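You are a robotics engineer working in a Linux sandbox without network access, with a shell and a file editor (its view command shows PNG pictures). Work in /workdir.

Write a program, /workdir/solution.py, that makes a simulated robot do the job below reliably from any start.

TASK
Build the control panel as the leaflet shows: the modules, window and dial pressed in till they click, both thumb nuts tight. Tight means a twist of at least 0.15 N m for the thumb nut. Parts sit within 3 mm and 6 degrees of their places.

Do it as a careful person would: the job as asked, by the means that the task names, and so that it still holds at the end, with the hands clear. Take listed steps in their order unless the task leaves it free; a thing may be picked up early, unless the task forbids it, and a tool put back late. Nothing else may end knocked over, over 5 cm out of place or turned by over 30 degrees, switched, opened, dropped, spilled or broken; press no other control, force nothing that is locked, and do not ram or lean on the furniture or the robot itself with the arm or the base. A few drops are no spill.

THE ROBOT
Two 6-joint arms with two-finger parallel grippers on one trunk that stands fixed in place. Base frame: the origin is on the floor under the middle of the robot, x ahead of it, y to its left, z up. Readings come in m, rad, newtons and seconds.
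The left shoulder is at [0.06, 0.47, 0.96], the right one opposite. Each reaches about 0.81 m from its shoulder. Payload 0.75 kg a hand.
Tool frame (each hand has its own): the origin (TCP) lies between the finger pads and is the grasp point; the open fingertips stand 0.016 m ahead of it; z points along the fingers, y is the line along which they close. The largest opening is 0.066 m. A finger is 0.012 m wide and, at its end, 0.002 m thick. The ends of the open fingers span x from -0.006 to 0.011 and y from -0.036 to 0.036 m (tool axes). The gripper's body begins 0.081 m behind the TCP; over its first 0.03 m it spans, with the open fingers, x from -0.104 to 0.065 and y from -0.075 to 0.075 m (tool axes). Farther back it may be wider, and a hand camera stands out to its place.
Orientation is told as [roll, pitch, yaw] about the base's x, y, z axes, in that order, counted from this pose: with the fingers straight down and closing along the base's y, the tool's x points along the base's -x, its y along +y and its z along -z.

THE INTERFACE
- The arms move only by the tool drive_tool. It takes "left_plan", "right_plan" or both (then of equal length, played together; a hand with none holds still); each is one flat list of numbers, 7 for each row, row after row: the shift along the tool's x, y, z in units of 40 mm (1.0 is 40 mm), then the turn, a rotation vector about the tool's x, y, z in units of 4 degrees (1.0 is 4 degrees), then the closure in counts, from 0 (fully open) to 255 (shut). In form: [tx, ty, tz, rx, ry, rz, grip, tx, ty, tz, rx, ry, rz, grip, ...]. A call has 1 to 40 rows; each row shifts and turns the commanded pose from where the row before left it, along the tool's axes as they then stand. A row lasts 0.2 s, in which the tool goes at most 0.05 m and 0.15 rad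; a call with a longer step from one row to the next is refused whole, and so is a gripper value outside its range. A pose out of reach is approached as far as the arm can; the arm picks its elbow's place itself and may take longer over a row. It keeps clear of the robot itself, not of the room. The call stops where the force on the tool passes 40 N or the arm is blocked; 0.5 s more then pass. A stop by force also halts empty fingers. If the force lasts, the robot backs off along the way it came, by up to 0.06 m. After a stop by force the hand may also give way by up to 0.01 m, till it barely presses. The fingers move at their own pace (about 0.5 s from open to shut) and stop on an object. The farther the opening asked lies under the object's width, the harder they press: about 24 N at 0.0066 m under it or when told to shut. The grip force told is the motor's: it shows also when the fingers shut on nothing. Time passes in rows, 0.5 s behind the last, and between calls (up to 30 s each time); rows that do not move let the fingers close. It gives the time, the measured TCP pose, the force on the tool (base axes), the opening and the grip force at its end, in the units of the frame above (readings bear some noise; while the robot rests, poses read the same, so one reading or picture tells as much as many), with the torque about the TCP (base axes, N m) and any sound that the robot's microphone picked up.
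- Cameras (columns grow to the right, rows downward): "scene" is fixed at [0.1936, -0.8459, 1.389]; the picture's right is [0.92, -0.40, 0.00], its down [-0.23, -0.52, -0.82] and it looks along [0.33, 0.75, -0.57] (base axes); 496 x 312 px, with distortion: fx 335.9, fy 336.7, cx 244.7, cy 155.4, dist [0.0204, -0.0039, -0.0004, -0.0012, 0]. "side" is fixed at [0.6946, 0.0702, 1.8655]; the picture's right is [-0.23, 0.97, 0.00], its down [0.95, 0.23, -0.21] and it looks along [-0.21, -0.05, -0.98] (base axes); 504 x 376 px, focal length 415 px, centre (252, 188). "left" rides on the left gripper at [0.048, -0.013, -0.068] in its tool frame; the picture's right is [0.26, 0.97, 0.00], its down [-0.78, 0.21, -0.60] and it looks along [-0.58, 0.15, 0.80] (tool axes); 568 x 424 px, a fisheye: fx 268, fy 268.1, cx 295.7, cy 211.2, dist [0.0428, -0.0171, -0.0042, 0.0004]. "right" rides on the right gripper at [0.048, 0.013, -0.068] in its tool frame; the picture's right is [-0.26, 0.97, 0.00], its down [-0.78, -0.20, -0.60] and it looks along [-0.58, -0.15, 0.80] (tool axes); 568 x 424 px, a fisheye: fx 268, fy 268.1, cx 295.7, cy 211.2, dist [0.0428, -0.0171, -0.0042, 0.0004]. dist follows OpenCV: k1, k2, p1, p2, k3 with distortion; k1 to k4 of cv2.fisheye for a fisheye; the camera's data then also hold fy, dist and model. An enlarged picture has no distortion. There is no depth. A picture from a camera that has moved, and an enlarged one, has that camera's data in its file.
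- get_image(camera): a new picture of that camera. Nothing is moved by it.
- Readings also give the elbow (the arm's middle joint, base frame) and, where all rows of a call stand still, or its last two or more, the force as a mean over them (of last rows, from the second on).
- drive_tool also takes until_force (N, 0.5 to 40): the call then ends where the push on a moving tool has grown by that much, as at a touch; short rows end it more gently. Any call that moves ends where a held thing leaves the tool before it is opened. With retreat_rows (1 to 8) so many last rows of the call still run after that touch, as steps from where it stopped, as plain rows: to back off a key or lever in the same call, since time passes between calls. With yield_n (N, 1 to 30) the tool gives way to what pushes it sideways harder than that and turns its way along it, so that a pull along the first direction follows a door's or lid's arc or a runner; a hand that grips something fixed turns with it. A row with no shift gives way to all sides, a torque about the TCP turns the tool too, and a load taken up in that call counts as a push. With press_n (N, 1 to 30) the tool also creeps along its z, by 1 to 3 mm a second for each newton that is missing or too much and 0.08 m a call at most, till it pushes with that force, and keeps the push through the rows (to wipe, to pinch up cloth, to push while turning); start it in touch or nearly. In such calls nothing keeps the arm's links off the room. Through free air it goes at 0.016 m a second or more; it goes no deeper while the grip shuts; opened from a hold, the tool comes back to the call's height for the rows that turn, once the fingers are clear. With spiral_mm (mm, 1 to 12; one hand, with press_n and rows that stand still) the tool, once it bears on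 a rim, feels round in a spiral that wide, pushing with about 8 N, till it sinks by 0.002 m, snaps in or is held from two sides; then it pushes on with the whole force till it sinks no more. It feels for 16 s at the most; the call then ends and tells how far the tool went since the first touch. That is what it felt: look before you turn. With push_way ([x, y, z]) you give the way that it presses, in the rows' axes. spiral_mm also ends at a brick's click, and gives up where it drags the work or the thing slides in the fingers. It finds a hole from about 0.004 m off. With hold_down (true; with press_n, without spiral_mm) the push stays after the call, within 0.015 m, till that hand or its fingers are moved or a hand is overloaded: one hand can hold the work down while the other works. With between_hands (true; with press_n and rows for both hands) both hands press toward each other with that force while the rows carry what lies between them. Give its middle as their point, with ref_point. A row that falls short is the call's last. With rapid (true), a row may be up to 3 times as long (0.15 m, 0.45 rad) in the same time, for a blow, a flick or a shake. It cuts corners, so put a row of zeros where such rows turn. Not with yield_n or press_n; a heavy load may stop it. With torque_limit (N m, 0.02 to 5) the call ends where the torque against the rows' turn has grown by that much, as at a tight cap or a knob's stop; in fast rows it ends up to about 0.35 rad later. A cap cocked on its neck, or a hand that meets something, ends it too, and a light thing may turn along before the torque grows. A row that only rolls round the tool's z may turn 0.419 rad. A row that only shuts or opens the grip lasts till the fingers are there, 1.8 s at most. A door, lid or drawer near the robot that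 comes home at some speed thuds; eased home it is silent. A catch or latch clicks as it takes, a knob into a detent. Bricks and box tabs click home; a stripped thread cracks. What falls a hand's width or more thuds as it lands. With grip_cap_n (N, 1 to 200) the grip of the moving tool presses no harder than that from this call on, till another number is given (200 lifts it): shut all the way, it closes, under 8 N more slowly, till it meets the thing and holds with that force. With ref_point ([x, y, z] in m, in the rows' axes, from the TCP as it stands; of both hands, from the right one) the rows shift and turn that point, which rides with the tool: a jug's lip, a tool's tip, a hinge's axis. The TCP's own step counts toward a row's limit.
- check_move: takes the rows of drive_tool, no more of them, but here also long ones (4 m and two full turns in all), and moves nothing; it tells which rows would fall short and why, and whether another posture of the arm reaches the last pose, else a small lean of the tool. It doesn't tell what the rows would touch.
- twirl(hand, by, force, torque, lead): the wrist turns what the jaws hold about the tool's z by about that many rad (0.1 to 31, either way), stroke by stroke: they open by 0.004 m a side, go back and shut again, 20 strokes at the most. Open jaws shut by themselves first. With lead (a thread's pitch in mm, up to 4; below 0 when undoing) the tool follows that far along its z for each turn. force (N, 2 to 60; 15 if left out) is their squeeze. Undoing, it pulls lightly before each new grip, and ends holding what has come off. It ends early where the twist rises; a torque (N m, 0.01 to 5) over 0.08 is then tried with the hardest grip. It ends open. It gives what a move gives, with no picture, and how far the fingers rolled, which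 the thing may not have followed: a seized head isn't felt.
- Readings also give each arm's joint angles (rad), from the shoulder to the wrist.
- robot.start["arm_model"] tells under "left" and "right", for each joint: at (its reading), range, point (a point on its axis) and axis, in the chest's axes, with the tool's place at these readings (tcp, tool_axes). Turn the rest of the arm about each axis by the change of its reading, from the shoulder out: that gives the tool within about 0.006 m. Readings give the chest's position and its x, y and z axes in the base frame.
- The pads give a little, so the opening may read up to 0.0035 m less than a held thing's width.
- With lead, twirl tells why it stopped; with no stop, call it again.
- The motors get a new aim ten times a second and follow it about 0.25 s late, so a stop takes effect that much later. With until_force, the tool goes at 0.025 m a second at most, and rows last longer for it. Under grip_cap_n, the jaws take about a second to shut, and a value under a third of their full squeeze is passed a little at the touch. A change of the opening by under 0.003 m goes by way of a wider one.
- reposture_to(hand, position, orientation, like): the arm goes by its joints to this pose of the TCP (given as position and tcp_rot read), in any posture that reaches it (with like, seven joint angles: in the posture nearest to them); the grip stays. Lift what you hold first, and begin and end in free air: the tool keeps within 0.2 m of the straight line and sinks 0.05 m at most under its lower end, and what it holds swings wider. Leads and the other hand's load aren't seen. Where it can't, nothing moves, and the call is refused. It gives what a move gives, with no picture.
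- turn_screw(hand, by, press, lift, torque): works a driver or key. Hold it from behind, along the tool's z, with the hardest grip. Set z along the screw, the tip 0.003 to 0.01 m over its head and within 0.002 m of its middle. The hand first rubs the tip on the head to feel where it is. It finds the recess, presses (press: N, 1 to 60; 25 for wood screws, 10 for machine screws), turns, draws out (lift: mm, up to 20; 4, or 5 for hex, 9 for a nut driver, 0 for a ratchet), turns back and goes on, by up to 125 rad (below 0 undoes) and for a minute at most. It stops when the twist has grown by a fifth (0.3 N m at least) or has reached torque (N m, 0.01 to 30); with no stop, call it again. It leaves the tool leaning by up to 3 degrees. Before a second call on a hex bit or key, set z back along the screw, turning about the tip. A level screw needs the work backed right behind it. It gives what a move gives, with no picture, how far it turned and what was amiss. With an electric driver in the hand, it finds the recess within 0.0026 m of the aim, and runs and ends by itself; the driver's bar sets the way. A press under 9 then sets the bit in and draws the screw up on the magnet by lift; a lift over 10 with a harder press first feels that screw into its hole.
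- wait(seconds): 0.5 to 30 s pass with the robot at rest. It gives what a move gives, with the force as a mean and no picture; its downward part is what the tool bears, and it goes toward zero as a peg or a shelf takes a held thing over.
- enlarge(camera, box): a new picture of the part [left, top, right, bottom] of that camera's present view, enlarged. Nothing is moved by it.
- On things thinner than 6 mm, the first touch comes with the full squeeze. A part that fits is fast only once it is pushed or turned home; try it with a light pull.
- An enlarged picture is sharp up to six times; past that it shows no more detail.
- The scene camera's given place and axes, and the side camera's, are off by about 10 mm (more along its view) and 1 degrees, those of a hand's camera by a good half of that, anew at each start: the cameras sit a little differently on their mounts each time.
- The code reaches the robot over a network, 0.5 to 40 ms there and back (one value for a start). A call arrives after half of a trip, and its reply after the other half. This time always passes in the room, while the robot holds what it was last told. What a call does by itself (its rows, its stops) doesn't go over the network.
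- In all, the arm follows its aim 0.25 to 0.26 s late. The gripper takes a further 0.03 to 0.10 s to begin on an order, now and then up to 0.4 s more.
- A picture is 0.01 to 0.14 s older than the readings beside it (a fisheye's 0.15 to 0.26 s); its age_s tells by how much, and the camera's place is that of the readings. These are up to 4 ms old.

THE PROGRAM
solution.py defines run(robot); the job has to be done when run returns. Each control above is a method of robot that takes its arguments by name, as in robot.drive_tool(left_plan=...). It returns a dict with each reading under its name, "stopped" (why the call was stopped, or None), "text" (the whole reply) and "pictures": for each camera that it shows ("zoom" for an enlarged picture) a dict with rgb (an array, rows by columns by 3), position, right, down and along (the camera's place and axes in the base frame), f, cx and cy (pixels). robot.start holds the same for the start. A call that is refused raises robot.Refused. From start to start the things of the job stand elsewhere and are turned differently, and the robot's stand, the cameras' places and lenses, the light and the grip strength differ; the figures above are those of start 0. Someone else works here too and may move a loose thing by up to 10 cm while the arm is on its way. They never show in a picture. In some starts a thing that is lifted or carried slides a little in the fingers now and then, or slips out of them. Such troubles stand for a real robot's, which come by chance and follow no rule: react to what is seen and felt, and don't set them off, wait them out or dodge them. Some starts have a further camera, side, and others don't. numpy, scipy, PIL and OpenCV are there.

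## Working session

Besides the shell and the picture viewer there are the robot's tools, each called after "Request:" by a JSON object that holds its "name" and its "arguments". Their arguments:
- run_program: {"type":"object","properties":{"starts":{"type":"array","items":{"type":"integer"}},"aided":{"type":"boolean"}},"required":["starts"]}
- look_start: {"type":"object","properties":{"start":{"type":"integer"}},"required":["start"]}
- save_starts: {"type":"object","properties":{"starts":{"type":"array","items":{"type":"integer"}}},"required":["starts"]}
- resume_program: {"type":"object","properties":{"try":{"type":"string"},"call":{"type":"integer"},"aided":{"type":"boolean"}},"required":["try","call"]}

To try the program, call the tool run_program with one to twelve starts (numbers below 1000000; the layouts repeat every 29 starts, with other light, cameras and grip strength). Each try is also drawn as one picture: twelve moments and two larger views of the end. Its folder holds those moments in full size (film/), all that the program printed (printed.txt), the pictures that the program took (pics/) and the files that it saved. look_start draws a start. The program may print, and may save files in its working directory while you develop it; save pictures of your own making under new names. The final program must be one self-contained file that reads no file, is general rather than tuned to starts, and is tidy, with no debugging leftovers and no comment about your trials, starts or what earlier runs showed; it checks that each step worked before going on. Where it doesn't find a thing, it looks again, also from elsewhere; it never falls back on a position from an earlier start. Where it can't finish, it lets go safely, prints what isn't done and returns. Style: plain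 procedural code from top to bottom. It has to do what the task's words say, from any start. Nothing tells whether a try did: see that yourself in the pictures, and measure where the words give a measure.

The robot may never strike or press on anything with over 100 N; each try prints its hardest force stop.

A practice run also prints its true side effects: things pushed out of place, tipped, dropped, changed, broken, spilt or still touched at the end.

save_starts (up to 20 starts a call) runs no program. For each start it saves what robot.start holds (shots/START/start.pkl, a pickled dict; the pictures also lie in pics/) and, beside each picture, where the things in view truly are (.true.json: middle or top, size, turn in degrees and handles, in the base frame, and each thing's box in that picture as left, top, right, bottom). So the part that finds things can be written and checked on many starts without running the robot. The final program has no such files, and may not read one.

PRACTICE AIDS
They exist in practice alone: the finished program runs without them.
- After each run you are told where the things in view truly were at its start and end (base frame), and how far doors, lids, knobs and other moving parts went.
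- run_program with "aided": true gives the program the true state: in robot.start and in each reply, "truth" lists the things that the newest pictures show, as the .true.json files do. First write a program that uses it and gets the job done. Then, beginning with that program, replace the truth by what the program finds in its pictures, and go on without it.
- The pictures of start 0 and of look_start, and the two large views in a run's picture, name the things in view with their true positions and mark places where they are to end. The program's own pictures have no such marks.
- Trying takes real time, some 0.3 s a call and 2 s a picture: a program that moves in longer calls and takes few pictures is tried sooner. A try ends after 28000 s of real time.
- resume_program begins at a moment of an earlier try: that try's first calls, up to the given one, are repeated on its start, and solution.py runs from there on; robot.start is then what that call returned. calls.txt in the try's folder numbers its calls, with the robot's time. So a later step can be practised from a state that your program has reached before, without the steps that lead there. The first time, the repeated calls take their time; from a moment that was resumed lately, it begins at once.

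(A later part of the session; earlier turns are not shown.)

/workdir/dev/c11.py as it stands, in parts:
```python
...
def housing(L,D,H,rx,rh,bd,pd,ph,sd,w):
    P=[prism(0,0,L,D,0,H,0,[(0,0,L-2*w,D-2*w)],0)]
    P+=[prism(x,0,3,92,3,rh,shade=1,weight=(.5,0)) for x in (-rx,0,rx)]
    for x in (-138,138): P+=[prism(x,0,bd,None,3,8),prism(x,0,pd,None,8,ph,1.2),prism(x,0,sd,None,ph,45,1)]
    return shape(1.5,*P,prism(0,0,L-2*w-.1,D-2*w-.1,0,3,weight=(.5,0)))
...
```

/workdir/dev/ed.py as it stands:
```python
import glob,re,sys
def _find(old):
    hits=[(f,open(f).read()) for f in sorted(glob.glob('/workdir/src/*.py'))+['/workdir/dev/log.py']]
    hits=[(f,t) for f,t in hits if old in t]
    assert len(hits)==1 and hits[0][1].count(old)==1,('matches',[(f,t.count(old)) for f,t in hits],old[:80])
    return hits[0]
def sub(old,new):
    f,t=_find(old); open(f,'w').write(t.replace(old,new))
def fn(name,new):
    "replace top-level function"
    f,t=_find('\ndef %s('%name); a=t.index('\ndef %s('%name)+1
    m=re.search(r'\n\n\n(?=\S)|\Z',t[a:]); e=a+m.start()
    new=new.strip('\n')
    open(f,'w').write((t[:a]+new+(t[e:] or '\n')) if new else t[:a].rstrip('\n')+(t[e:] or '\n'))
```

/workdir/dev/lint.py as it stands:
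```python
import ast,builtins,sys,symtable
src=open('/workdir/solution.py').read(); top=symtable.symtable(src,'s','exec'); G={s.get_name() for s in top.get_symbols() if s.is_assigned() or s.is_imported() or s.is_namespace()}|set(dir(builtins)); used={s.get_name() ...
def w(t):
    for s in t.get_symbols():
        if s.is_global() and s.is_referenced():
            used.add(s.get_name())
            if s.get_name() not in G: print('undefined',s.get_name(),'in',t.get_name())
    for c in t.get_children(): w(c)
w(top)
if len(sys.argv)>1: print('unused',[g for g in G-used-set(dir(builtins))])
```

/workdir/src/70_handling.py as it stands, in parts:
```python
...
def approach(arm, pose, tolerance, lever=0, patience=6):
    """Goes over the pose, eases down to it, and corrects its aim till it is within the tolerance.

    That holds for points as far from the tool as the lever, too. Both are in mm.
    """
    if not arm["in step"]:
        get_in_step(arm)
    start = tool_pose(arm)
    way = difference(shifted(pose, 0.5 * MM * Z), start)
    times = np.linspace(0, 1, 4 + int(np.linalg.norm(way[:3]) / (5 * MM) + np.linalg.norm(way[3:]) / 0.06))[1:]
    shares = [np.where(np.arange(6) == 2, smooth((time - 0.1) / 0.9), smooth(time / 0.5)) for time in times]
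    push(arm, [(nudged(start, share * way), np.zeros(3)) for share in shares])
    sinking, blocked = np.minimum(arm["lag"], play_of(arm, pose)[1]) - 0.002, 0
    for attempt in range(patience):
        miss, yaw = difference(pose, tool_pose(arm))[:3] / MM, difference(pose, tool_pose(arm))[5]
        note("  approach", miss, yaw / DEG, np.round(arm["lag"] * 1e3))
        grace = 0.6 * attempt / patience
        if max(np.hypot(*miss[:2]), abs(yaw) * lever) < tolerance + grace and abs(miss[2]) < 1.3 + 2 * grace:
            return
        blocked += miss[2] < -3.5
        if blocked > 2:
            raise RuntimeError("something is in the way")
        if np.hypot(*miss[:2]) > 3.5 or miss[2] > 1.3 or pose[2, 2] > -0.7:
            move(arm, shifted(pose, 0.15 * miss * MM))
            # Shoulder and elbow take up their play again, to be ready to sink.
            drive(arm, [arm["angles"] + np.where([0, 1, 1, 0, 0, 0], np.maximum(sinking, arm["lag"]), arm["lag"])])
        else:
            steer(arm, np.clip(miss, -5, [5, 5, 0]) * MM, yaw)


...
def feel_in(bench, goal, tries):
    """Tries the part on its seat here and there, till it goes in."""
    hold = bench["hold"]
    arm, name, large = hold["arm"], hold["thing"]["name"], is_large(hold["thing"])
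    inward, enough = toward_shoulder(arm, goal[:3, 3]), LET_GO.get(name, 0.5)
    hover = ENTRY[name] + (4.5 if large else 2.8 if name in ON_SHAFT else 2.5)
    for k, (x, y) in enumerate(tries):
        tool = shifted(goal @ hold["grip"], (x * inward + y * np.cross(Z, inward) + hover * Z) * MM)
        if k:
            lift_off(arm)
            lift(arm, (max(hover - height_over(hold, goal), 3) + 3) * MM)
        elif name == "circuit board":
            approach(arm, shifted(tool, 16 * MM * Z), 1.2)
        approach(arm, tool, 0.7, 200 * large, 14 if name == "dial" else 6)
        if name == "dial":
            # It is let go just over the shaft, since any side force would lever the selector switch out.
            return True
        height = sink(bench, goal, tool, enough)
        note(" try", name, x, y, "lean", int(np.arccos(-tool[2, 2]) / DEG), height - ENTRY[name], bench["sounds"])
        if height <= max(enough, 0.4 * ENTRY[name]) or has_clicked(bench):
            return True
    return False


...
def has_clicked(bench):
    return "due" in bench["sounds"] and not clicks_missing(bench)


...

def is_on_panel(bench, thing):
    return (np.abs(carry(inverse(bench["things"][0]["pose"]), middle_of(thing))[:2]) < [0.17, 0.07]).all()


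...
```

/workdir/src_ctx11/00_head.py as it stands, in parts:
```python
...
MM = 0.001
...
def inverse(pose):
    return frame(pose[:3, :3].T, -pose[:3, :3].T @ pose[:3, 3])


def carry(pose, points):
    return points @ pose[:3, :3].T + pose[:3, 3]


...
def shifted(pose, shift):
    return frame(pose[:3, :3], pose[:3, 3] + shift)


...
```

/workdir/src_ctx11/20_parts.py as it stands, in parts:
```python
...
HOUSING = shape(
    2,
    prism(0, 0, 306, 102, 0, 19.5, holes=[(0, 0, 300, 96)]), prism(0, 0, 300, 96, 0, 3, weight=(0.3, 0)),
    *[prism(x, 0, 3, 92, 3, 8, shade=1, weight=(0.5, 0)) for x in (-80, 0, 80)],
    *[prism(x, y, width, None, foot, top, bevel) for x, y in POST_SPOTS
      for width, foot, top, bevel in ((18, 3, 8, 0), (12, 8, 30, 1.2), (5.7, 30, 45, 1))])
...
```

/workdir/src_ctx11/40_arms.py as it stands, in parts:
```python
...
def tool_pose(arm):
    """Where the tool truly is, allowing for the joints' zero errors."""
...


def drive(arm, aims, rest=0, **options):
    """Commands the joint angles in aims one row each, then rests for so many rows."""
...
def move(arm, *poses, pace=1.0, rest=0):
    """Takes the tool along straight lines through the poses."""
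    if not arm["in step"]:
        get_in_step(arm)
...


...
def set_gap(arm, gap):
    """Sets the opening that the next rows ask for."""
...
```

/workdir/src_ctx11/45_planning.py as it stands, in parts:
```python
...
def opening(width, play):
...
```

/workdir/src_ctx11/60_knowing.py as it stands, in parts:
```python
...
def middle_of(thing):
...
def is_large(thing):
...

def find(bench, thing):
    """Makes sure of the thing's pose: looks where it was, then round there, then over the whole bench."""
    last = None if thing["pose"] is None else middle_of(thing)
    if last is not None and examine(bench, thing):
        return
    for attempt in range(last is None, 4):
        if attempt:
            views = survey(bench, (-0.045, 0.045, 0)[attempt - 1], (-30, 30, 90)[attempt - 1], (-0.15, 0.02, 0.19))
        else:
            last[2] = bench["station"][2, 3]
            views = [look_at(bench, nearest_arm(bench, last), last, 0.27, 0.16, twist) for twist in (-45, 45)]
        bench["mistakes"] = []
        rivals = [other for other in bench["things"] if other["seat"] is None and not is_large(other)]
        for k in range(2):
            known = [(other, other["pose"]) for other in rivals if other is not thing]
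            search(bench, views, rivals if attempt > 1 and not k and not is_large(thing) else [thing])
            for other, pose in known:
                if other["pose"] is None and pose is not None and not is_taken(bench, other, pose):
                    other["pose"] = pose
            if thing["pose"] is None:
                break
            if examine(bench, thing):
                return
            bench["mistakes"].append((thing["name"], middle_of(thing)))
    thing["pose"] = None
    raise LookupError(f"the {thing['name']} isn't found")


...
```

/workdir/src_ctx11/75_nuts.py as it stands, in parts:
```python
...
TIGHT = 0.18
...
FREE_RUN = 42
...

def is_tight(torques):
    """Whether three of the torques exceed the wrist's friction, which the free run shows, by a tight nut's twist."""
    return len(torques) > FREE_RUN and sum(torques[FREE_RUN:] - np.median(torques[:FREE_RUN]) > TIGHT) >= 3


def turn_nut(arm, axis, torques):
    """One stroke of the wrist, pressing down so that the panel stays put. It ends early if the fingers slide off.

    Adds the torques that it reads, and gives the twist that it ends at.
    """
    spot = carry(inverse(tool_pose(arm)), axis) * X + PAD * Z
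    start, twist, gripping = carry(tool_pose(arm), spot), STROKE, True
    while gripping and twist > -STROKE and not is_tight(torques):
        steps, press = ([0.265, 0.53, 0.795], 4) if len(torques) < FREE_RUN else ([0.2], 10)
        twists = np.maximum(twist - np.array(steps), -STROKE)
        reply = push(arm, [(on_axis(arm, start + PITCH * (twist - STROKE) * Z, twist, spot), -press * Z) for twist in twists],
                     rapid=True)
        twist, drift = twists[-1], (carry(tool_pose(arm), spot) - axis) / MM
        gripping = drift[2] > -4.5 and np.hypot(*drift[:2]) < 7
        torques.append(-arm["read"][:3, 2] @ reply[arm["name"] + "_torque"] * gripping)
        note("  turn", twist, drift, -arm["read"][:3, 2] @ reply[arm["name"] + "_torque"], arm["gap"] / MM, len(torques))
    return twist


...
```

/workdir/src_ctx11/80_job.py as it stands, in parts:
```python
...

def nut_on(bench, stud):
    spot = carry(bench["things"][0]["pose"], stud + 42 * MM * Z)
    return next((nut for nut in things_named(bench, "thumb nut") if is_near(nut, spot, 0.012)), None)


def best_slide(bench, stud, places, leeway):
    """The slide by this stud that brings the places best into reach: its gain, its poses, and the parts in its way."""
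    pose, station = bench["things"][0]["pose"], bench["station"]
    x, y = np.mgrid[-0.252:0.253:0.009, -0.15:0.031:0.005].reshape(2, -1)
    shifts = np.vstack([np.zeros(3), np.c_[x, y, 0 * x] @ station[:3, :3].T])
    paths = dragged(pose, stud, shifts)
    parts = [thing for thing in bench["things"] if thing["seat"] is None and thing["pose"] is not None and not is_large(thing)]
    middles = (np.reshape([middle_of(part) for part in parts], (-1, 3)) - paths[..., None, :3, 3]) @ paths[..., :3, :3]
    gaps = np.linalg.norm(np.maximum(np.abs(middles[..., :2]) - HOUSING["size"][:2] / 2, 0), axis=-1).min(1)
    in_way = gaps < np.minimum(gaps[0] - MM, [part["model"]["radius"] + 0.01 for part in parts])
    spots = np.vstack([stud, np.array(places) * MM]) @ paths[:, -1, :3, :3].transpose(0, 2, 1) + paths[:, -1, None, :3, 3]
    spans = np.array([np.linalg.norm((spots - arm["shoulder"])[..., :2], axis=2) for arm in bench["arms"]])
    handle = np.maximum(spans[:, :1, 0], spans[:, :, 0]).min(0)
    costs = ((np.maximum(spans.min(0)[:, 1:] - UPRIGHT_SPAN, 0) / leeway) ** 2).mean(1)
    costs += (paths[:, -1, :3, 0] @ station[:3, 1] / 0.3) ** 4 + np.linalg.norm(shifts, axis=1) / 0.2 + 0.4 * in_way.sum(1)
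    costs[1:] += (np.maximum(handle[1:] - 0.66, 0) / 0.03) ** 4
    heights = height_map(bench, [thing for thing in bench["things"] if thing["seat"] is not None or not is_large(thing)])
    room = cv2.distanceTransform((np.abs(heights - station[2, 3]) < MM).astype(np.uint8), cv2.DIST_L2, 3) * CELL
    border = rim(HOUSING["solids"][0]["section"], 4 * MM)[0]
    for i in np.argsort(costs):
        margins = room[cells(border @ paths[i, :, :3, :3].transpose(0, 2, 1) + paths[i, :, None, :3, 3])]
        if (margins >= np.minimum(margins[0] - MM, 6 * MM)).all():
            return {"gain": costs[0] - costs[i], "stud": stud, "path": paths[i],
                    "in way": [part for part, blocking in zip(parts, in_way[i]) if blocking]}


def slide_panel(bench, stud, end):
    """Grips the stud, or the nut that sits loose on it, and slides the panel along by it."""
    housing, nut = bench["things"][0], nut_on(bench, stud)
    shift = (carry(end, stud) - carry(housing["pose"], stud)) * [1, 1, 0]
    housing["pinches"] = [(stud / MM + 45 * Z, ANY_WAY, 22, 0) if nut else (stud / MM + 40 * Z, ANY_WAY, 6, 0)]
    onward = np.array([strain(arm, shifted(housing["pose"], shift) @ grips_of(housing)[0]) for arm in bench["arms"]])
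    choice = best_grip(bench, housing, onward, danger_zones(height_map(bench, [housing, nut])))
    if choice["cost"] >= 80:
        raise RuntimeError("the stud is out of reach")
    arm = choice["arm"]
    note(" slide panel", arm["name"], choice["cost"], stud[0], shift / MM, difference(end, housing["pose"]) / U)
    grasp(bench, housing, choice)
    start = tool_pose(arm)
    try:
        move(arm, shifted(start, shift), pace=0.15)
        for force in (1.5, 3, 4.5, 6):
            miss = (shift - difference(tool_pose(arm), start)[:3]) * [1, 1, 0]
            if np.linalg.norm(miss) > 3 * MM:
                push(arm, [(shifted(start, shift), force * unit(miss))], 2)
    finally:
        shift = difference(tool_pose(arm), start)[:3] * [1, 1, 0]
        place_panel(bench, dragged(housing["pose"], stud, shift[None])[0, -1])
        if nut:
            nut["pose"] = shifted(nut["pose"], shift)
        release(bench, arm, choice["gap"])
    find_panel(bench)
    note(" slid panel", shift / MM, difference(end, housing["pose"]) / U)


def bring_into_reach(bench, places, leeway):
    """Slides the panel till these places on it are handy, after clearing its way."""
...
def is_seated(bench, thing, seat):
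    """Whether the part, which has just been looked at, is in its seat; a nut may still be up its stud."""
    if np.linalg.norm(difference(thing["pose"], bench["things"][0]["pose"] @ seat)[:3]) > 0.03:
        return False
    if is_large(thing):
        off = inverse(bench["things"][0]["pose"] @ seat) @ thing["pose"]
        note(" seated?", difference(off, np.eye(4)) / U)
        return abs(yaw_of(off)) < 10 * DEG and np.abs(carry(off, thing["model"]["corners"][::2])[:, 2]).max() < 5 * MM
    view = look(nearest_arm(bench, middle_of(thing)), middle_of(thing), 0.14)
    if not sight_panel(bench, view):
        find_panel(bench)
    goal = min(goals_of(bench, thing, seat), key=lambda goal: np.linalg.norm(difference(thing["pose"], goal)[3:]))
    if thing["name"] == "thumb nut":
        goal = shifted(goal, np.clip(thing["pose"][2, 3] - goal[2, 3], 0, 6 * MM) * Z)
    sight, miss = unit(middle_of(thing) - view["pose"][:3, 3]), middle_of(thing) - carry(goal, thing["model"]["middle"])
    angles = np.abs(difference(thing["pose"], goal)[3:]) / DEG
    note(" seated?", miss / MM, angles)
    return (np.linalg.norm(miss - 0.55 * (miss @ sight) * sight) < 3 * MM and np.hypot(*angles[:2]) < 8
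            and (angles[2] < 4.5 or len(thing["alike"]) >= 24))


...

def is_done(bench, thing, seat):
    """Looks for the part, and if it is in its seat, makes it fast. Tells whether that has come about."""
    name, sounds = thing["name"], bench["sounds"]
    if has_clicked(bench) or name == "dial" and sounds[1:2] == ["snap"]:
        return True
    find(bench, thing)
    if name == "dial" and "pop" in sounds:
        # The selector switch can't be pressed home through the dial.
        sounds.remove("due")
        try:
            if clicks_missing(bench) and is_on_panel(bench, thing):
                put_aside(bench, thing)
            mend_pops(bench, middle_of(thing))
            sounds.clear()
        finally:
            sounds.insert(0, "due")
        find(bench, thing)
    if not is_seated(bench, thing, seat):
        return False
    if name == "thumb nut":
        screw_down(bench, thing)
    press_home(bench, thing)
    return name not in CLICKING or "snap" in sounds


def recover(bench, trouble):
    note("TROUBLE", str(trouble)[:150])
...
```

```bash
cd /workdir/dev; python3 - <<'E'
from ed import *
sub('''            # It is let go just over the shaft, since any side force would lever the selector switch out.
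            return True
''','''            # It is let go just over the shaft, since any side force would lever the selector switch out.
            set_gap(arm, opening(hold["width"], 3))
            drive(arm, [], 2)
            return True
''')
fn('is_on_panel','''def is_on_panel(bench, thing, margin=0.018):
    return (np.abs(carry(inverse(bench["things"][0]["pose"]), middle_of(thing))) < HOUSING["size"] / 2 + margin)[:2].all()
''')
sub('''    start = tool_pose(arm)
    try:
        move(arm, shifted(start, shift), pace=0.15)''','''    start = tool_pose(arm)
    riders = [(part, inverse(housing["pose"]) @ part["pose"]) for part in loose_parts(bench) if is_on_panel(bench, part, 0)]
    try:
        move(arm, shifted(start, shift), pace=0.15)''')
sub('''        if nut:
            nut["pose"] = shifted(nut["pose"], shift)
''','''        for part, place in riders:
            part["pose"] = housing["pose"] @ place
''')
sub('''    parts = [thing for thing in bench["things"] if thing["seat"] is None and thing["pose"] is not None and not is_large(thing)]
    middles''','''    parts = loose_parts(bench)
    middles''')
sub('''def nut_on(bench, stud):''','''def loose_parts(bench):
    """The small parts that have been found and aren't fitted yet."""
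    return [thing for thing in bench["things"] if thing["seat"] is None and thing["pose"] is not None and not is_large(thing)]


def nut_on(bench, stud):''')
sub('''            if name == "thumb nut":
                bring_into_reach(bench, [place, *later], [0.008] + [1 if steps[1][0] == name else 0.05] * len(later))
            elif name == "selector switch" or attempt > 2 and name != "circuit board":
                bring_into_reach(bench, later, [0.06 / np.clip(attempt - 2, 1, 4)] + [0.06] * len(later[1:]))
            if is_done(bench, thing, seat):
                break
''','''            if name == "thumb nut":
                bring_into_reach(bench, [place, *later], [0.008] + [1 if steps[1][0] == name else 0.05] * len(later))
            elif not has_snapped(bench, name) and (name == "selector switch" or attempt > 2 and name != "circuit board"):
                bring_into_reach(bench, later, [0.06 / np.clip(attempt - 2, 1, 4)] + [0.06] * len(later[1:]))
            if has_snapped(bench, name) or is_done(bench, thing, seat):
                break
''')
sub('''    if has_clicked(bench) or name == "dial" and sounds[1:2] == ["snap"]:
        return True
    find(bench, thing)
''','''    find(bench, thing)
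''')
sub('''def is_done(bench, thing, seat):''','''def has_snapped(bench, name):
    """Whether the part's click has been heard. Once the dial has clicked it stays, whatever is heard after."""
    return has_clicked(bench) or name == "dial" and bench["sounds"][1:2] == ["snap"]


def is_done(bench, thing, seat):''')
sub('''< 3 * MM and np.hypot(*angles[:2]) < 8
            and (angles''','''< 3 * MM
            and np.hypot(*angles[:2]) < (12 if thing["name"] == "dial" else 8) and (angles''')
# nuts
sub('''def is_tight(torques):
    """Whether three of the torques exceed the wrist's friction, which the free run shows, by a tight nut's twist."""
    return len(torques) > FREE_RUN and sum(torques[FREE_RUN:] - np.median(torques[:FREE_RUN]) > TIGHT) >= 3
''','''def twists_in(torques):
    """What the later torques have beyond the wrist's friction, which the free run shows."""
    return np.array(torques[FREE_RUN:]) - np.median(torques[:FREE_RUN] or 0)


def is_tight(torques):
    return sum(twists_in(torques) > TIGHT) >= 3
''')
sub('''        steps, press = ([0.265, 0.53, 0.795], 4) if len(torques) < FREE_RUN else ([0.2], 10)
''','''        short = 0.07 if sum(twists_in(torques)[-12:] > 0.09) > 1 else 0.2
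        steps, press = ([0.265, 0.53, 0.795], 4) if len(torques) < FREE_RUN else ([short], 6)
''')
sub('gripping = drift[2] > -4.5 and','gripping = drift[2] > -5.5 and')
E
cd ..; sh build.sh; cat build.sh; cat dev/log.py | head -80
```

```text
cd /workdir; cat src/*.py dev/log.py > solution.py; echo "ONLY=${1:-range(19)}" >> solution.py; python3 -c "import solution"; python3 dev/lint.py


import pickle, time, os
np.set_printoptions(precision=2,suppress=True,linewidth=200)
LOG=[]
class Log:
    def __init__(s,robot):
        s.r=robot; s.start=robot.start; s.Refused=robot.Refused; s.f=open('log.pkl','wb'); s.put('start',{},robot.start); s.last=robot.start; s.n=0; s.shown=0; LOG.append(s)
    def put(s,name,kw,r):
        q={k:(v if k!='pictures' else {c:{a:b for a,b in p.items() if a!='rgb'} for c,p in v.items()}) for k,v in r.items()}
        pickle.dump((name,kw,q,time.time()),s.f); s.f.flush()
    def __getattr__(s,name):
        def f(**kw):
            r=getattr(s.r,name)(**kw); s.put(name,kw,r); s.n+=1
            if 'left_position' in r:
                s.last=r
                x=[l for l in r['text'].split('\n') if l.strip() and not l.startswith(('left_','right_','time','chest','left joints','right joints','stops so far'))]
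                if x and name not in('enlarge','get_image'): note('   TEXT',' | '.join(x)[:400])
            return r
        return f
U=np.repeat([MM,DEG],3)
def note(*a): print(LOG[0].n,*[('%.2f'%x if isinstance(x,(float,np.floating)) else ' '.join(str(np.round(x,1)).split()) if isinstance(x,np.ndarray) else x) for x in a],file=open('notes.txt','a'))
def calls(bench):
    b=dict(bench,fixtures=None,arms=[dict(a,robot=None) for a in bench['arms']],things=[{k:v for k,v in t.items() if k not in KINDS[t['name']]} for t in bench['things']])
    pickle.dump(b,open('state%04d.pkl'%LOG[0].n,'wb'))
    return '%d t=%d cpu=%d'%(LOG[0].n,LOG[0].last['time'],time.process_time())
def show(view,model,pose,others,score):
    pickle.dump((LOG[0].n,[k for k in KINDS if KINDS[k]['model'] is model],pose,[([k for k in KINDS if KINDS[k]['model'] is m][0],p) for m,p in others],score),open('shown.pkl','ab'))
    im=(255*(np.clip(view['smooth'],0,255)/255)**.7).astype(np.uint8)[...,::-1].copy()
    for u in outline(view,model,pose,others,limit=900)['pixels']: cv2.circle(im,tuple(int(x) for x in np.round(u*16)),12,(255,0,255),-1,cv2.LINE_AA,4)
    cv2.putText(im,'%d %.2f'%(LOG[0].n,score),(4,28),0,1,(0,255,255),2); cv2.imwrite('v%04d.jpg'%LOG[0].n,im)
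def truth(arm,name):
    if 'truth' not in arm['robot'].start: return
    T=arm['robot'].get_image(camera='side' if 'side' in arm['robot'].start['pictures'] else 'scene')['truth']
    H=[t for t in T if t['name']=='panel housing']; C=[t for t in T if t['name'].replace('push ','').replace(' module','')==name]
    if H and C:
        H=H[0]; t=min(C,key=lambda t:np.linalg.norm(t['centre']-tool_pose(arm)[:3,3])); d=turn(-Z*H['yaw']*DEG)@(np.array(t['centre'])-H['centre'])
        note('   TRUE',name,d[:2]/MM,'foot',(t['foot_top_z'][0]-.749)/MM,'yaw',t['yaw']-H['yaw'],'tilt',t['tilt'],'housing',H['centre'][:2],H['yaw'])
def resume(robot,blob,n,aided):
    import base64
    b=pickle.loads(base64.b64decode(blob)); robot.n=n
    if aided: robot.start=dict(robot.start,truth=[],pictures={})
    for a in b['arms']: a['robot']=robot
    b['things']=[dict(KINDS[t['name']],**t) for t in b['things']]; K=b['station']
    F=b['fixtures']=ground(K,MAP_SPOTS).astype(np.float32); stamp(F,STATION,K); stamp(F,LEAFLET,K@LEAFLET_STAND); robot.last={'time':0}
    return b
```

Request:
{"name": "run_program", "arguments": {"starts": [121,122,123,124,125,128,131,134,135,138,139,143]}}

```text
start 121: the program ran to its end; ended at 1492 s after 1170 calls; force stops 0; side effects: none; picture: runs/035_start121/film.png
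truly, at the start (base frame, m): panel housing middle [0.503, -0.028, 0.771], turned -92.0 degrees; circuit board middle [0.385, -0.032, 0.767], turned 86.0 degrees; grey push button middle [0.528, 0.253, 0.764], turned -95.0 degrees; grey push button middle [0.354, 0.274, 0.764], turned -33.0 degrees; grey push button middle [0.637, 0.23, 0.764], turned -146.0 degrees; grey push button middle [0.582, -0.059, 0.764], turned 94.0 degrees; green push button middle [0.576, 0.245, 0.764], turned 113.0 degrees; red push button middle [0.33, 0.308, 0.764], turned 81.0 degrees; light ring middle [0.44, 0.164, 0.754], turned 179.0 degrees; fascia middle [0.46, -0.275, 0.764], turned -2.0 degrees; display module middle [0.452, 0.327, 0.758], turned 51.0 degrees; selector switch middle [0.394, 0.229, 0.767], turned -27.0 degrees; relay middle [0.446, 0.398, 0.757], turned 21.0 degrees; relay middle [0.491, 0.418, 0.757], turned 59.0 degrees; coding plug middle [0.399, 0.412, 0.757], turned 14.0 degrees; buzzer middle [0.356, 0.383, 0.756], turned 85.0 degrees
truly, at the end (base frame, m): panel housing middle [0.502, -0.028, 0.771], turned -91.0 degrees; circuit board middle [0.502, -0.028, 0.766], turned -91.0 degrees; grey push button middle [0.476, -0.032, 0.774], turned 164.0 degrees; grey push button middle [0.476, -0.088, 0.774], turned -122.0 degrees; grey push button middle [0.476, -0.06, 0.774], turned 134.0 degrees; grey push button middle [0.477, -0.004, 0.774], turned 89.0 degrees; green push button middle [0.475, -0.122, 0.774], turned 54.0 degrees; red push button middle [0.522, -0.128, 0.774], turned 30.0 degrees; light ring middle [0.503, 0.057, 0.776], turned -117.0 degrees; fascia middle [0.502, -0.029, 0.775], turned -91.0 degrees; display module middle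 [0.521, -0.06, 0.768], turned -91.0 degrees; selector switch middle [0.504, 0.057, 0.777], turned -1.0 degrees; relay middle [0.531, 0.093, 0.767], turned 88.0 degrees; relay middle [0.477, 0.094, 0.767], turned 89.0 degrees; coding plug middle [0.472, -0.151, 0.767], turned -91.0 degrees; buzzer middle [0.474, 0.027, 0.766], turned 159.0 degrees

start 122: the program ran to its end; ended at 1588 s after 1226 calls; force stops 0; side effects: none; picture: runs/035_start122/film.png
truly, at the start (base frame, m): panel housing middle [0.498, -0.048, 0.771], turned -91.0 degrees; circuit board middle [0.363, -0.04, 0.767], turned -91.0 degrees; grey push button middle [0.394, 0.168, 0.764], turned 55.0 degrees; grey push button middle [0.293, 0.217, 0.764], turned -4.0 degrees; grey push button middle [0.358, 0.24, 0.764], turned 148.0 degrees; grey push button middle [0.518, 0.255, 0.764], turned -64.0 degrees; green push button middle [0.499, 0.166, 0.764], turned 119.0 degrees; red push button middle [0.367, 0.271, 0.764], turned -85.0 degrees; light ring middle [0.562, 0.311, 0.754], turned 27.0 degrees; fascia middle [0.421, -0.313, 0.76], turned -1.0 degrees; display module middle [0.364, 0.316, 0.758], turned 6.0 degrees; selector switch middle [0.476, 0.373, 0.767], turned 96.0 degrees; relay middle [0.404, 0.398, 0.757], turned -32.0 degrees; relay middle [0.598, 0.123, 0.757], turned -172.0 degrees; coding plug middle [0.294, 0.361, 0.757], turned -22.0 degrees; buzzer middle [0.369, 0.382, 0.756], turned -101.0 degrees
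truly, at the end (base frame, m): panel housing middle [0.492, -0.045, 0.771], turned -89.0 degrees; circuit board middle [0.492, -0.045, 0.766], turned -89.0 degrees; grey push button middle [0.467, -0.021, 0.774], turned 8.0 degrees; grey push button middle [0.469, -0.105, 0.774], turned -99.0 degrees; grey push button middle [0.469, -0.077, 0.774], turned -135.0 degrees; grey push button middle [0.468, -0.049, 0.774], turned -28.0 degrees; green push button middle [0.47, -0.139, 0.774], turned 84.0 degrees; red push button middle [0.516, -0.145, 0.774], turned -124.0 degrees; light ring middle [0.491, 0.04, 0.776], turned 31.0 degrees; fascia middle [0.493, -0.045, 0.775], turned -89.0 degrees; display module middle [0.513, -0.076, 0.768], turned -89.0 degrees; selector switch middle [0.49, 0.04, 0.777], turned -179.0 degrees; relay middle [0.463, 0.076, 0.767], turned -89.0 degrees; relay middle [0.517, 0.078, 0.767], turned 91.0 degrees; coding plug middle [0.467, -0.169, 0.767], turned -88.0 degrees; buzzer middle [0.462, 0.008, 0.766], turned -20.0 degrees

start 123: the program ran to its end; ended at 1580 s after 1274 calls; force stops 0; side effects: none; picture: runs/035_start123/film.png
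truly, at the start (base frame, m): panel housing middle [0.541, -0.021, 0.771], turned -88.0 degrees; circuit board middle [0.406, -0.021, 0.767], turned -88.0 degrees; grey push button middle [0.627, 0.084, 0.764], turned -5.0 degrees; grey push button middle [0.501, 0.161, 0.764], turned -111.0 degrees; grey push button middle [0.542, 0.251, 0.764], turned -116.0 degrees; grey push button middle [0.353, 0.199, 0.764], turned -160.0 degrees; green push button middle [0.392, 0.15, 0.764], turned -98.0 degrees; red push button middle [0.483, 0.42, 0.764], turned -137.0 degrees; light ring middle [0.334, 0.294, 0.754], turned 94.0 degrees; fascia middle [0.514, -0.27, 0.764], turned 2.0 degrees; display module middle [0.442, 0.438, 0.756], turned 87.0 degrees; selector switch middle [0.627, 0.267, 0.767], turned -172.0 degrees; relay middle [0.376, 0.349, 0.757], turned 83.0 degrees; relay middle [0.453, 0.182, 0.757], turned 21.0 degrees; coding plug middle [0.629, 0.053, 0.757], turned 134.0 degrees; buzzer middle [0.56, 0.346, 0.756], turned -14.0 degrees
truly, at the end (base frame, m): panel housing middle [0.505, -0.035, 0.771], turned -90.0 degrees; circuit board middle [0.505, -0.035, 0.766], turned -90.0 degrees; grey push button middle [0.48, -0.01, 0.774], turned -42.0 degrees; grey push button middle [0.481, -0.039, 0.774], turned -53.0 degrees; grey push button middle [0.481, -0.095, 0.774], turned -96.0 degrees; grey push button middle [0.481, -0.067, 0.774], turned -132.0 degrees; green push button middle [0.481, -0.129, 0.774], turned -95.0 degrees; red push button middle [0.528, -0.135, 0.774], turned 176.0 degrees; light ring middle [0.505, 0.05, 0.776], turned 168.0 degrees; fascia middle [0.506, -0.035, 0.775], turned -90.0 degrees; display module middle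 [0.525, -0.067, 0.768], turned -90.0 degrees; selector switch middle [0.505, 0.05, 0.777], turned 180.0 degrees; relay middle [0.478, 0.087, 0.767], turned 90.0 degrees; relay middle [0.532, 0.087, 0.767], turned 90.0 degrees; coding plug middle [0.478, -0.159, 0.767], turned 90.0 degrees; buzzer middle [0.476, 0.019, 0.766], turned 71.0 degrees

start 124: the program ran to its end; ended at 1538 s after 1225 calls; force stops 0; side effects: none; picture: runs/035_start124/film.png
truly, at the start (base frame, m): panel housing middle [0.557, -0.035, 0.771], turned -90.0 degrees; circuit board middle [0.441, -0.005, 0.767], turned -89.0 degrees; grey push button middle [0.567, 0.296, 0.764], turned 48.0 degrees; grey push button middle [0.652, 0.067, 0.764], turned -135.0 degrees; grey push button middle [0.642, 0.358, 0.764], turned -150.0 degrees; grey push button middle [0.504, 0.313, 0.764], turned -4.0 degrees; green push button middle [0.522, 0.255, 0.764], turned 35.0 degrees; red push button middle [0.637, 0.281, 0.764], turned -69.0 degrees; light ring middle [0.584, 0.378, 0.754], turned 147.0 degrees; fascia middle [0.522, -0.283, 0.764], turned 0.0 degrees; display module middle [0.408, 0.392, 0.758], turned 169.0 degrees; selector switch middle [0.469, 0.304, 0.767], turned -96.0 degrees; relay middle [0.354, 0.097, 0.757], turned 119.0 degrees; relay middle [0.647, 0.129, 0.757], turned -47.0 degrees; coding plug middle [0.511, 0.428, 0.748], turned -37.0 degrees; buzzer middle [0.535, 0.348, 0.756], turned 79.0 degrees
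truly, at the end (base frame, m): panel housing middle [0.517, -0.18, 0.771], turned -90.0 degrees; circuit board middle [0.518, -0.18, 0.766], turned -91.0 degrees; grey push button middle [0.492, -0.184, 0.774], turned -53.0 degrees; grey push button middle [0.493, -0.156, 0.774], turned -122.0 degrees; grey push button middle [0.492, -0.24, 0.774], turned -96.0 degrees; grey push button middle [0.492, -0.212, 0.774], turned 0.0 degrees; green push button middle [0.491, -0.274, 0.774], turned 81.0 degrees; red push button middle [0.538, -0.28, 0.774], turned -99.0 degrees; light ring middle [0.519, -0.095, 0.776], turned -147.0 degrees; fascia middle [0.518, -0.18, 0.775], turned -90.0 degrees; display module middle [0.537, -0.212, 0.768], turned -91.0 degrees; selector switch middle [0.519, -0.095, 0.777], turned 89.0 degrees; relay middle [0.492, -0.058, 0.767], turned 89.0 degrees; relay middle [0.546, -0.058, 0.767], turned -92.0 degrees; coding plug middle [0.488, -0.304, 0.767], turned -90.0 degrees; buzzer middle [0.489, -0.126, 0.766], turned 147.0 degrees

start 125: the program ran to its end; ended at 1789 s after 1403 calls; force stops 0; side effects: none; picture: runs/035_start125/film.png
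truly, at the start (base frame, m): panel housing middle [0.507, -0.035, 0.771], turned -90.0 degrees; circuit board middle [0.364, -0.091, 0.767], turned 83.0 degrees; grey push button middle [0.592, -0.051, 0.764], turned -96.0 degrees; grey push button middle [0.599, 0.313, 0.764], turned 13.0 degrees; grey push button middle [0.369, 0.317, 0.764], turned 82.0 degrees; grey push button middle [0.292, 0.377, 0.764], turned -69.0 degrees; green push button middle [0.312, 0.241, 0.764], turned 69.0 degrees; red push button middle [0.59, 0.054, 0.764], turned -20.0 degrees; light ring middle [0.432, 0.286, 0.754], turned 118.0 degrees; fascia middle [0.614, -0.324, 0.76], turned -169.0 degrees; display module middle [0.373, 0.191, 0.758], turned -74.0 degrees; selector switch middle [0.515, 0.437, 0.762], turned 60.0 degrees; relay middle [0.585, 0.214, 0.757], turned 51.0 degrees; relay middle [0.31, 0.286, 0.757], turned -88.0 degrees; coding plug middle [0.567, 0.257, 0.757], turned 52.0 degrees; buzzer middle [0.598, 0.256, 0.756], turned -93.0 degrees
truly, at the end (base frame, m): panel housing middle [0.502, -0.036, 0.771], turned -82.0 degrees; circuit board middle [0.502, -0.036, 0.766], turned -82.0 degrees; grey push button middle [0.474, -0.016, 0.774], turned -92.0 degrees; grey push button middle [0.478, -0.044, 0.774], turned -46.0 degrees; grey push button middle [0.482, -0.072, 0.774], turned -33.0 degrees; grey push button middle [0.485, -0.099, 0.774], turned -102.0 degrees; green push button middle [0.49, -0.133, 0.774], turned 14.0 degrees; red push button middle [0.537, -0.133, 0.774], turned -119.0 degrees; light ring middle [0.491, 0.048, 0.776], turned 174.0 degrees; fascia middle [0.502, -0.037, 0.775], turned -83.0 degrees; display module middle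 [0.526, -0.065, 0.768], turned -82.0 degrees; selector switch middle [0.491, 0.048, 0.777], turned -82.0 degrees; relay middle [0.513, 0.088, 0.767], turned -83.0 degrees; relay middle [0.459, 0.081, 0.767], turned -83.0 degrees; coding plug middle [0.491, -0.163, 0.767], turned 98.0 degrees; buzzer middle [0.466, 0.014, 0.766], turned -34.0 degrees

start 128: the program ran to its end; ended at 1635 s after 1282 calls; force stops 0; side effects: none; picture: runs/035_start128/film.png
truly, at the start (base frame, m): panel housing middle [0.537, -0.176, 0.771], turned -86.0 degrees; circuit board middle [0.402, -0.18, 0.767], turned -86.0 degrees; grey push button middle [0.333, -0.213, 0.764], turned -37.0 degrees; grey push button middle [0.338, 0.107, 0.764], turned -14.0 degrees; grey push button middle [0.317, 0.006, 0.764], turned -122.0 degrees; grey push button middle [0.562, 0.202, 0.764], turned 89.0 degrees; green push button middle [0.446, 0.137, 0.764], turned -133.0 degrees; red push button middle [0.568, 0.158, 0.764], turned -77.0 degrees; light ring middle [0.468, 0.262, 0.754], turned 32.0 degrees; fascia middle [0.659, -0.573, 0.758], turned 101.0 degrees; display module middle [0.592, 0.061, 0.758], turned 107.0 degrees; selector switch middle [0.406, 0.218, 0.767], turned -163.0 degrees; relay middle [0.323, 0.06, 0.757], turned 5.0 degrees; relay middle [0.523, 0.149, 0.757], turned 139.0 degrees; coding plug middle [0.483, 0.168, 0.757], turned 75.0 degrees; buzzer middle [0.327, -0.076, 0.756], turned 6.0 degrees
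truly, at the end (base frame, m): panel housing middle [0.517, -0.252, 0.771], turned -82.0 degrees; circuit board middle [0.517, -0.252, 0.766], turned -82.0 degrees; grey push button middle [0.489, -0.231, 0.774], turned -102.0 degrees; grey push button middle [0.497, -0.287, 0.774], turned -49.0 degrees; grey push button middle [0.493, -0.259, 0.774], turned -112.0 degrees; grey push button middle [0.5, -0.315, 0.774], turned 39.0 degrees; green push button middle [0.505, -0.349, 0.774], turned -136.0 degrees; red push button middle [0.552, -0.348, 0.774], turned -116.0 degrees; light ring middle [0.506, -0.168, 0.776], turned 77.0 degrees; fascia middle [0.517, -0.251, 0.775], turned -82.0 degrees; display module middle [0.541, -0.281, 0.768], turned -82.0 degrees; selector switch middle [0.506, -0.168, 0.777], turned -82.0 degrees; relay middle [0.474, -0.135, 0.767], turned -82.0 degrees; relay middle [0.528, -0.128, 0.767], turned 98.0 degrees; coding plug middle [0.505, -0.379, 0.767], turned -82.0 degrees; buzzer middle [0.481, -0.202, 0.766], turned 5.0 degrees

start 131: the program ran to its end; ended at 1750 s after 1366 calls; force stops 0; side effects: none; picture: runs/035_start131/film.png
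truly, at the start (base frame, m): panel housing middle [0.507, -0.085, 0.771], turned -90.0 degrees; circuit board middle [0.372, -0.08, 0.767], turned -90.0 degrees; grey push button middle [0.604, -0.087, 0.764], turned -85.0 degrees; grey push button middle [0.441, 0.27, 0.764], turned 19.0 degrees; grey push button middle [0.382, 0.107, 0.764], turned 75.0 degrees; grey push button middle [0.58, 0.033, 0.764], turned -24.0 degrees; green push button middle [0.365, 0.308, 0.764], turned -100.0 degrees; red push button middle [0.585, 0.186, 0.764], turned 74.0 degrees; light ring middle [0.449, 0.339, 0.754], turned 64.0 degrees; fascia middle [0.472, -0.333, 0.764], turned 0.0 degrees; display module middle [0.338, 0.198, 0.758], turned -30.0 degrees; selector switch middle [0.521, 0.332, 0.767], turned -131.0 degrees; relay middle [0.504, 0.113, 0.757], turned 79.0 degrees; relay middle [0.321, 0.133, 0.757], turned -92.0 degrees; coding plug middle [0.393, 0.42, 0.748], turned 87.0 degrees; buzzer middle [0.295, 0.067, 0.756], turned 168.0 degrees
truly, at the end (base frame, m): panel housing middle [0.484, -0.05, 0.771], turned -86.0 degrees; circuit board middle [0.485, -0.05, 0.766], turned -86.0 degrees; grey push button middle [0.458, -0.027, 0.774], turned -119.0 degrees; grey push button middle [0.464, -0.111, 0.774], turned -57.0 degrees; grey push button middle [0.462, -0.083, 0.774], turned 25.0 degrees; grey push button middle [0.46, -0.055, 0.774], turned -106.0 degrees; green push button middle [0.466, -0.145, 0.774], turned -172.0 degrees; red push button middle [0.513, -0.148, 0.774], turned -9.0 degrees; light ring middle [0.48, 0.035, 0.776], turned -49.0 degrees; fascia middle [0.485, -0.05, 0.775], turned -86.0 degrees; display module middle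 [0.507, -0.08, 0.768], turned -86.0 degrees; selector switch middle [0.479, 0.035, 0.777], turned -86.0 degrees; relay middle [0.504, 0.074, 0.767], turned 93.0 degrees; relay middle [0.45, 0.07, 0.767], turned -87.0 degrees; coding plug middle [0.465, -0.175, 0.767], turned 94.0 degrees; buzzer middle [0.452, 0.002, 0.766], turned 33.0 degrees

start 134: the program ran to its end; ended at 1718 s after 1374 calls; force stops 0; side effects: none; picture: runs/035_start134/film.png
truly, at the start (base frame, m): panel housing middle [0.517, -0.022, 0.771], turned -88.0 degrees; circuit board middle [0.382, -0.021, 0.767], turned -88.0 degrees; grey push button middle [0.31, 0.277, 0.764], turned -44.0 degrees; grey push button middle [0.526, 0.395, 0.764], turned -93.0 degrees; grey push button middle [0.336, 0.415, 0.764], turned -151.0 degrees; grey push button middle [0.458, 0.157, 0.764], turned -78.0 degrees; green push button middle [0.344, 0.378, 0.764], turned -105.0 degrees; red push button middle [0.588, 0.087, 0.764], turned -12.0 degrees; light ring middle [0.588, 0.212, 0.754], turned 20.0 degrees; fascia middle [0.603, -0.411, 0.762], turned 94.0 degrees; display module middle [0.344, 0.221, 0.758], turned 33.0 degrees; selector switch middle [0.626, 0.271, 0.767], turned 151.0 degrees; relay middle [0.466, 0.255, 0.757], turned 113.0 degrees; relay middle [0.506, 0.214, 0.757], turned 153.0 degrees; coding plug middle [0.307, 0.009, 0.757], turned 124.0 degrees; buzzer middle [0.572, 0.292, 0.756], turned -57.0 degrees
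truly, at the end (base frame, m): panel housing middle [0.489, -0.027, 0.771], turned -93.0 degrees; circuit board middle [0.49, -0.027, 0.766], turned -93.0 degrees; grey push button middle [0.464, -0.03, 0.774], turned -86.0 degrees; grey push button middle [0.463, -0.057, 0.774], turned -146.0 degrees; grey push button middle [0.462, -0.086, 0.774], turned 163.0 degrees; grey push button middle [0.466, -0.002, 0.774], turned -121.0 degrees; green push button middle [0.46, -0.12, 0.774], turned -152.0 degrees; red push button middle [0.507, -0.128, 0.774], turned -61.0 degrees; light ring middle [0.494, 0.058, 0.776], turned 74.0 degrees; fascia middle [0.489, -0.027, 0.775], turned -93.0 degrees; display module middle [0.508, -0.06, 0.768], turned -93.0 degrees; selector switch middle [0.494, 0.058, 0.777], turned 177.0 degrees; relay middle [0.469, 0.096, 0.767], turned 87.0 degrees; relay middle [0.523, 0.094, 0.767], turned 87.0 degrees; coding plug middle [0.456, -0.15, 0.767], turned 88.0 degrees; buzzer middle [0.463, 0.028, 0.766], turned 31.0 degrees

start 135: the program ran to its end; ended at 1662 s after 1278 calls; force stops 0; side effects: none; picture: runs/035_start135/film.png
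truly, at the start (base frame, m): panel housing middle [0.557, -0.035, 0.771], turned -90.0 degrees; circuit board middle [0.422, -0.03, 0.767], turned -90.0 degrees; grey push button middle [0.338, 0.362, 0.764], turned 117.0 degrees; grey push button middle [0.64, -0.059, 0.764], turned -18.0 degrees; grey push button middle [0.352, 0.208, 0.764], turned 170.0 degrees; grey push button middle [0.431, 0.156, 0.764], turned -85.0 degrees; green push button middle [0.587, 0.329, 0.764], turned 117.0 degrees; red push button middle [0.337, 0.305, 0.764], turned -79.0 degrees; light ring middle [0.515, 0.459, 0.745], turned -130.0 degrees; fascia middle [0.492, -0.276, 0.764], turned 9.0 degrees; display module middle [0.526, 0.348, 0.758], turned 121.0 degrees; selector switch middle [0.505, 0.245, 0.767], turned 85.0 degrees; relay middle [0.396, 0.384, 0.757], turned -25.0 degrees; relay middle [0.633, 0.236, 0.757], turned 140.0 degrees; coding plug middle [0.499, 0.222, 0.757], turned 176.0 degrees; buzzer middle [0.639, 0.108, 0.756], turned -16.0 degrees
truly, at the end (base frame, m): panel housing middle [0.533, -0.206, 0.771], turned -87.0 degrees; circuit board middle [0.533, -0.206, 0.766], turned -87.0 degrees; grey push button middle [0.512, -0.267, 0.774], turned 41.0 degrees; grey push button middle [0.507, -0.183, 0.774], turned 25.0 degrees; grey push button middle [0.51, -0.239, 0.774], turned 85.0 degrees; grey push button middle [0.508, -0.211, 0.774], turned -163.0 degrees; green push button middle [0.513, -0.301, 0.774], turned -20.0 degrees; red push button middle [0.56, -0.305, 0.774], turned -127.0 degrees; light ring middle [0.529, -0.121, 0.776], turned 145.0 degrees; fascia middle [0.533, -0.206, 0.775], turned -87.0 degrees; display module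 middle [0.555, -0.237, 0.768], turned -87.0 degrees; selector switch middle [0.529, -0.121, 0.777], turned 93.0 degrees; relay middle [0.5, -0.085, 0.767], turned -87.0 degrees; relay middle [0.554, -0.083, 0.767], turned 94.0 degrees; coding plug middle [0.511, -0.331, 0.767], turned 92.0 degrees; display window middle [0.555, -0.237, 0.784], turned 92.0 degrees

start 138: the program ran to its end; ended at 1710 s after 1300 calls; force stops 0; side effects: none; picture: runs/035_start138/film.png
truly, at the start (base frame, m): panel housing middle [0.496, -0.132, 0.771], turned -89.0 degrees; circuit board middle [0.361, -0.13, 0.767], turned -89.0 degrees; grey push button middle [0.355, 0.22, 0.764], turned -161.0 degrees; grey push button middle [0.388, 0.283, 0.764], turned 44.0 degrees; grey push button middle [0.502, 0.212, 0.764], turned 13.0 degrees; grey push button middle [0.324, 0.083, 0.764], turned -172.0 degrees; green push button middle [0.274, -0.046, 0.764], turned -143.0 degrees; red push button middle [0.577, -0.144, 0.764], turned 110.0 degrees; light ring middle [0.47, 0.284, 0.754], turned -117.0 degrees; fascia middle [0.467, -0.381, 0.764], turned 1.0 degrees; display module middle [0.55, 0.304, 0.758], turned -92.0 degrees; selector switch middle [0.338, 0.14, 0.767], turned 60.0 degrees; relay middle [0.441, 0.126, 0.757], turned -175.0 degrees; relay middle [0.375, 0.083, 0.757], turned 8.0 degrees; coding plug middle [0.273, 0.261, 0.757], turned 27.0 degrees; buzzer middle [0.56, 0.219, 0.756], turned -23.0 degrees
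truly, at the end (base frame, m): panel housing middle [0.454, -0.203, 0.771], turned -88.0 degrees; circuit board middle [0.454, -0.203, 0.766], turned -88.0 degrees; grey push button middle [0.43, -0.236, 0.774], turned -154.0 degrees; grey push button middle [0.43, -0.264, 0.774], turned 38.0 degrees; grey push button middle [0.429, -0.208, 0.774], turned 1.0 degrees; grey push button middle [0.428, -0.18, 0.774], turned 148.0 degrees; green push button middle [0.431, -0.298, 0.774], turned -114.0 degrees; red push button middle [0.479, -0.302, 0.774], turned -29.0 degrees; light ring middle [0.451, -0.118, 0.776], turned -59.0 degrees; fascia middle [0.453, -0.203, 0.775], turned -89.0 degrees; display module middle [0.475, -0.235, 0.768], turned -88.0 degrees; selector switch middle [0.452, -0.118, 0.777], turned 2.0 degrees; relay middle [0.478, -0.081, 0.767], turned -88.0 degrees; relay middle [0.424, -0.082, 0.767], turned -88.0 degrees; coding plug middle [0.429, -0.328, 0.767], turned -89.0 degrees; buzzer middle [0.423, -0.15, 0.766], turned -54.0 degrees

start 139: the program ran to its end; ended at 2079 s after 1623 calls; force stops 0; side effects: none; picture: runs/035_start139/film.png
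truly, at the start (base frame, m): panel housing middle [0.569, -0.044, 0.771], turned -91.0 degrees; circuit board middle [0.434, -0.037, 0.767], turned -91.0 degrees; grey push button middle [0.476, 0.146, 0.764], turned -42.0 degrees; grey push button middle [0.477, 0.273, 0.764], turned -135.0 degrees; grey push button middle [0.368, 0.281, 0.764], turned -95.0 degrees; grey push button middle [0.395, 0.223, 0.764], turned -120.0 degrees; green push button middle [0.649, 0.067, 0.764], turned -44.0 degrees; red push button middle [0.407, 0.371, 0.764], turned -128.0 degrees; light ring middle [0.525, 0.359, 0.754], turned 102.0 degrees; fascia middle [0.531, -0.292, 0.764], turned -1.0 degrees; display module middle [0.393, 0.162, 0.758], turned 173.0 degrees; selector switch middle [0.619, 0.414, 0.765], turned 147.0 degrees; relay middle [0.654, 0.228, 0.757], turned 126.0 degrees; relay middle [0.523, 0.309, 0.757], turned 144.0 degrees; coding plug middle [0.465, 0.306, 0.757], turned -50.0 degrees; buzzer middle [0.617, 0.355, 0.756], turned 121.0 degrees
truly, at the end (base frame, m): panel housing middle [0.533, -0.012, 0.771], turned -86.0 degrees; circuit board middle [0.533, -0.011, 0.766], turned -86.0 degrees; grey push button middle [0.506, 0.011, 0.774], turned -98.0 degrees; grey push button middle [0.511, -0.045, 0.774], turned 126.0 degrees; grey push button middle [0.512, -0.073, 0.774], turned -157.0 degrees; grey push button middle [0.509, -0.017, 0.774], turned -178.0 degrees; green push button middle [0.515, -0.107, 0.774], turned -79.0 degrees; red push button middle [0.562, -0.11, 0.774], turned -160.0 degrees; light ring middle [0.527, 0.074, 0.776], turned 31.0 degrees; fascia middle [0.533, -0.012, 0.775], turned -86.0 degrees; display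 module middle [0.555, -0.042, 0.768], turned -86.0 degrees; selector switch middle [0.527, 0.074, 0.777], turned 94.0 degrees; relay middle [0.551, 0.112, 0.767], turned 93.0 degrees; relay middle [0.497, 0.108, 0.767], turned 94.0 degrees; coding plug middle [0.514, -0.137, 0.767], turned -86.0 degrees; buzzer middle [0.5, 0.041, 0.766], turned -60.0 degrees

start 143: the program ran to its end; ended at 1626 s after 1284 calls; force stops 0; side effects: none; picture: runs/035_start143/film.png
truly, at the start (base frame, m): panel housing middle [0.522, -0.017, 0.771], turned -90.0 degrees; circuit board middle [0.387, -0.013, 0.767], turned -90.0 degrees; grey push button middle [0.606, 0.072, 0.764], turned 55.0 degrees; grey push button middle [0.423, 0.187, 0.764], turned -88.0 degrees; grey push button middle [0.311, 0.248, 0.764], turned -118.0 degrees; grey push button middle [0.323, 0.394, 0.764], turned 151.0 degrees; green push button middle [0.382, 0.386, 0.764], turned 161.0 degrees; red push button middle [0.523, 0.292, 0.764], turned 127.0 degrees; light ring middle [0.44, 0.387, 0.754], turned -124.0 degrees; fascia middle [0.489, -0.265, 0.764], turned 0.0 degrees; display module middle [0.629, 0.29, 0.758], turned 131.0 degrees; selector switch middle [0.588, 0.382, 0.767], turned 104.0 degrees; relay middle [0.346, 0.294, 0.757], turned 135.0 degrees; relay middle [0.387, 0.439, 0.754], turned 134.0 degrees; coding plug middle [0.491, 0.396, 0.757], turned 77.0 degrees; buzzer middle [0.474, 0.239, 0.756], turned 2.0 degrees
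truly, at the end (base frame, m): panel housing middle [0.497, -0.022, 0.771], turned -95.0 degrees; circuit board middle [0.497, -0.022, 0.766], turned -95.0 degrees; grey push button middle [0.474, 0.004, 0.774], turned 57.0 degrees; grey push button middle [0.472, -0.023, 0.774], turned 139.0 degrees; grey push button middle [0.469, -0.051, 0.774], turned 125.0 degrees; grey push button middle [0.466, -0.079, 0.774], turned 85.0 degrees; green push button middle [0.463, -0.113, 0.774], turned 126.0 degrees; red push button middle [0.51, -0.124, 0.774], turned 73.0 degrees; light ring middle [0.505, 0.063, 0.776], turned 116.0 degrees; fascia middle [0.498, -0.022, 0.775], turned -95.0 degrees; display module middle [0.514, -0.056, 0.768], turned -95.0 degrees; selector switch middle [0.505, 0.063, 0.777], turned 85.0 degrees; relay middle [0.535, 0.097, 0.767], turned 84.0 degrees; relay middle [0.481, 0.102, 0.767], turned 85.0 degrees; coding plug middle [0.457, -0.143, 0.767], turned -95.0 degrees; buzzer middle [0.473, 0.035, 0.766], turned 107.0 degrees
```

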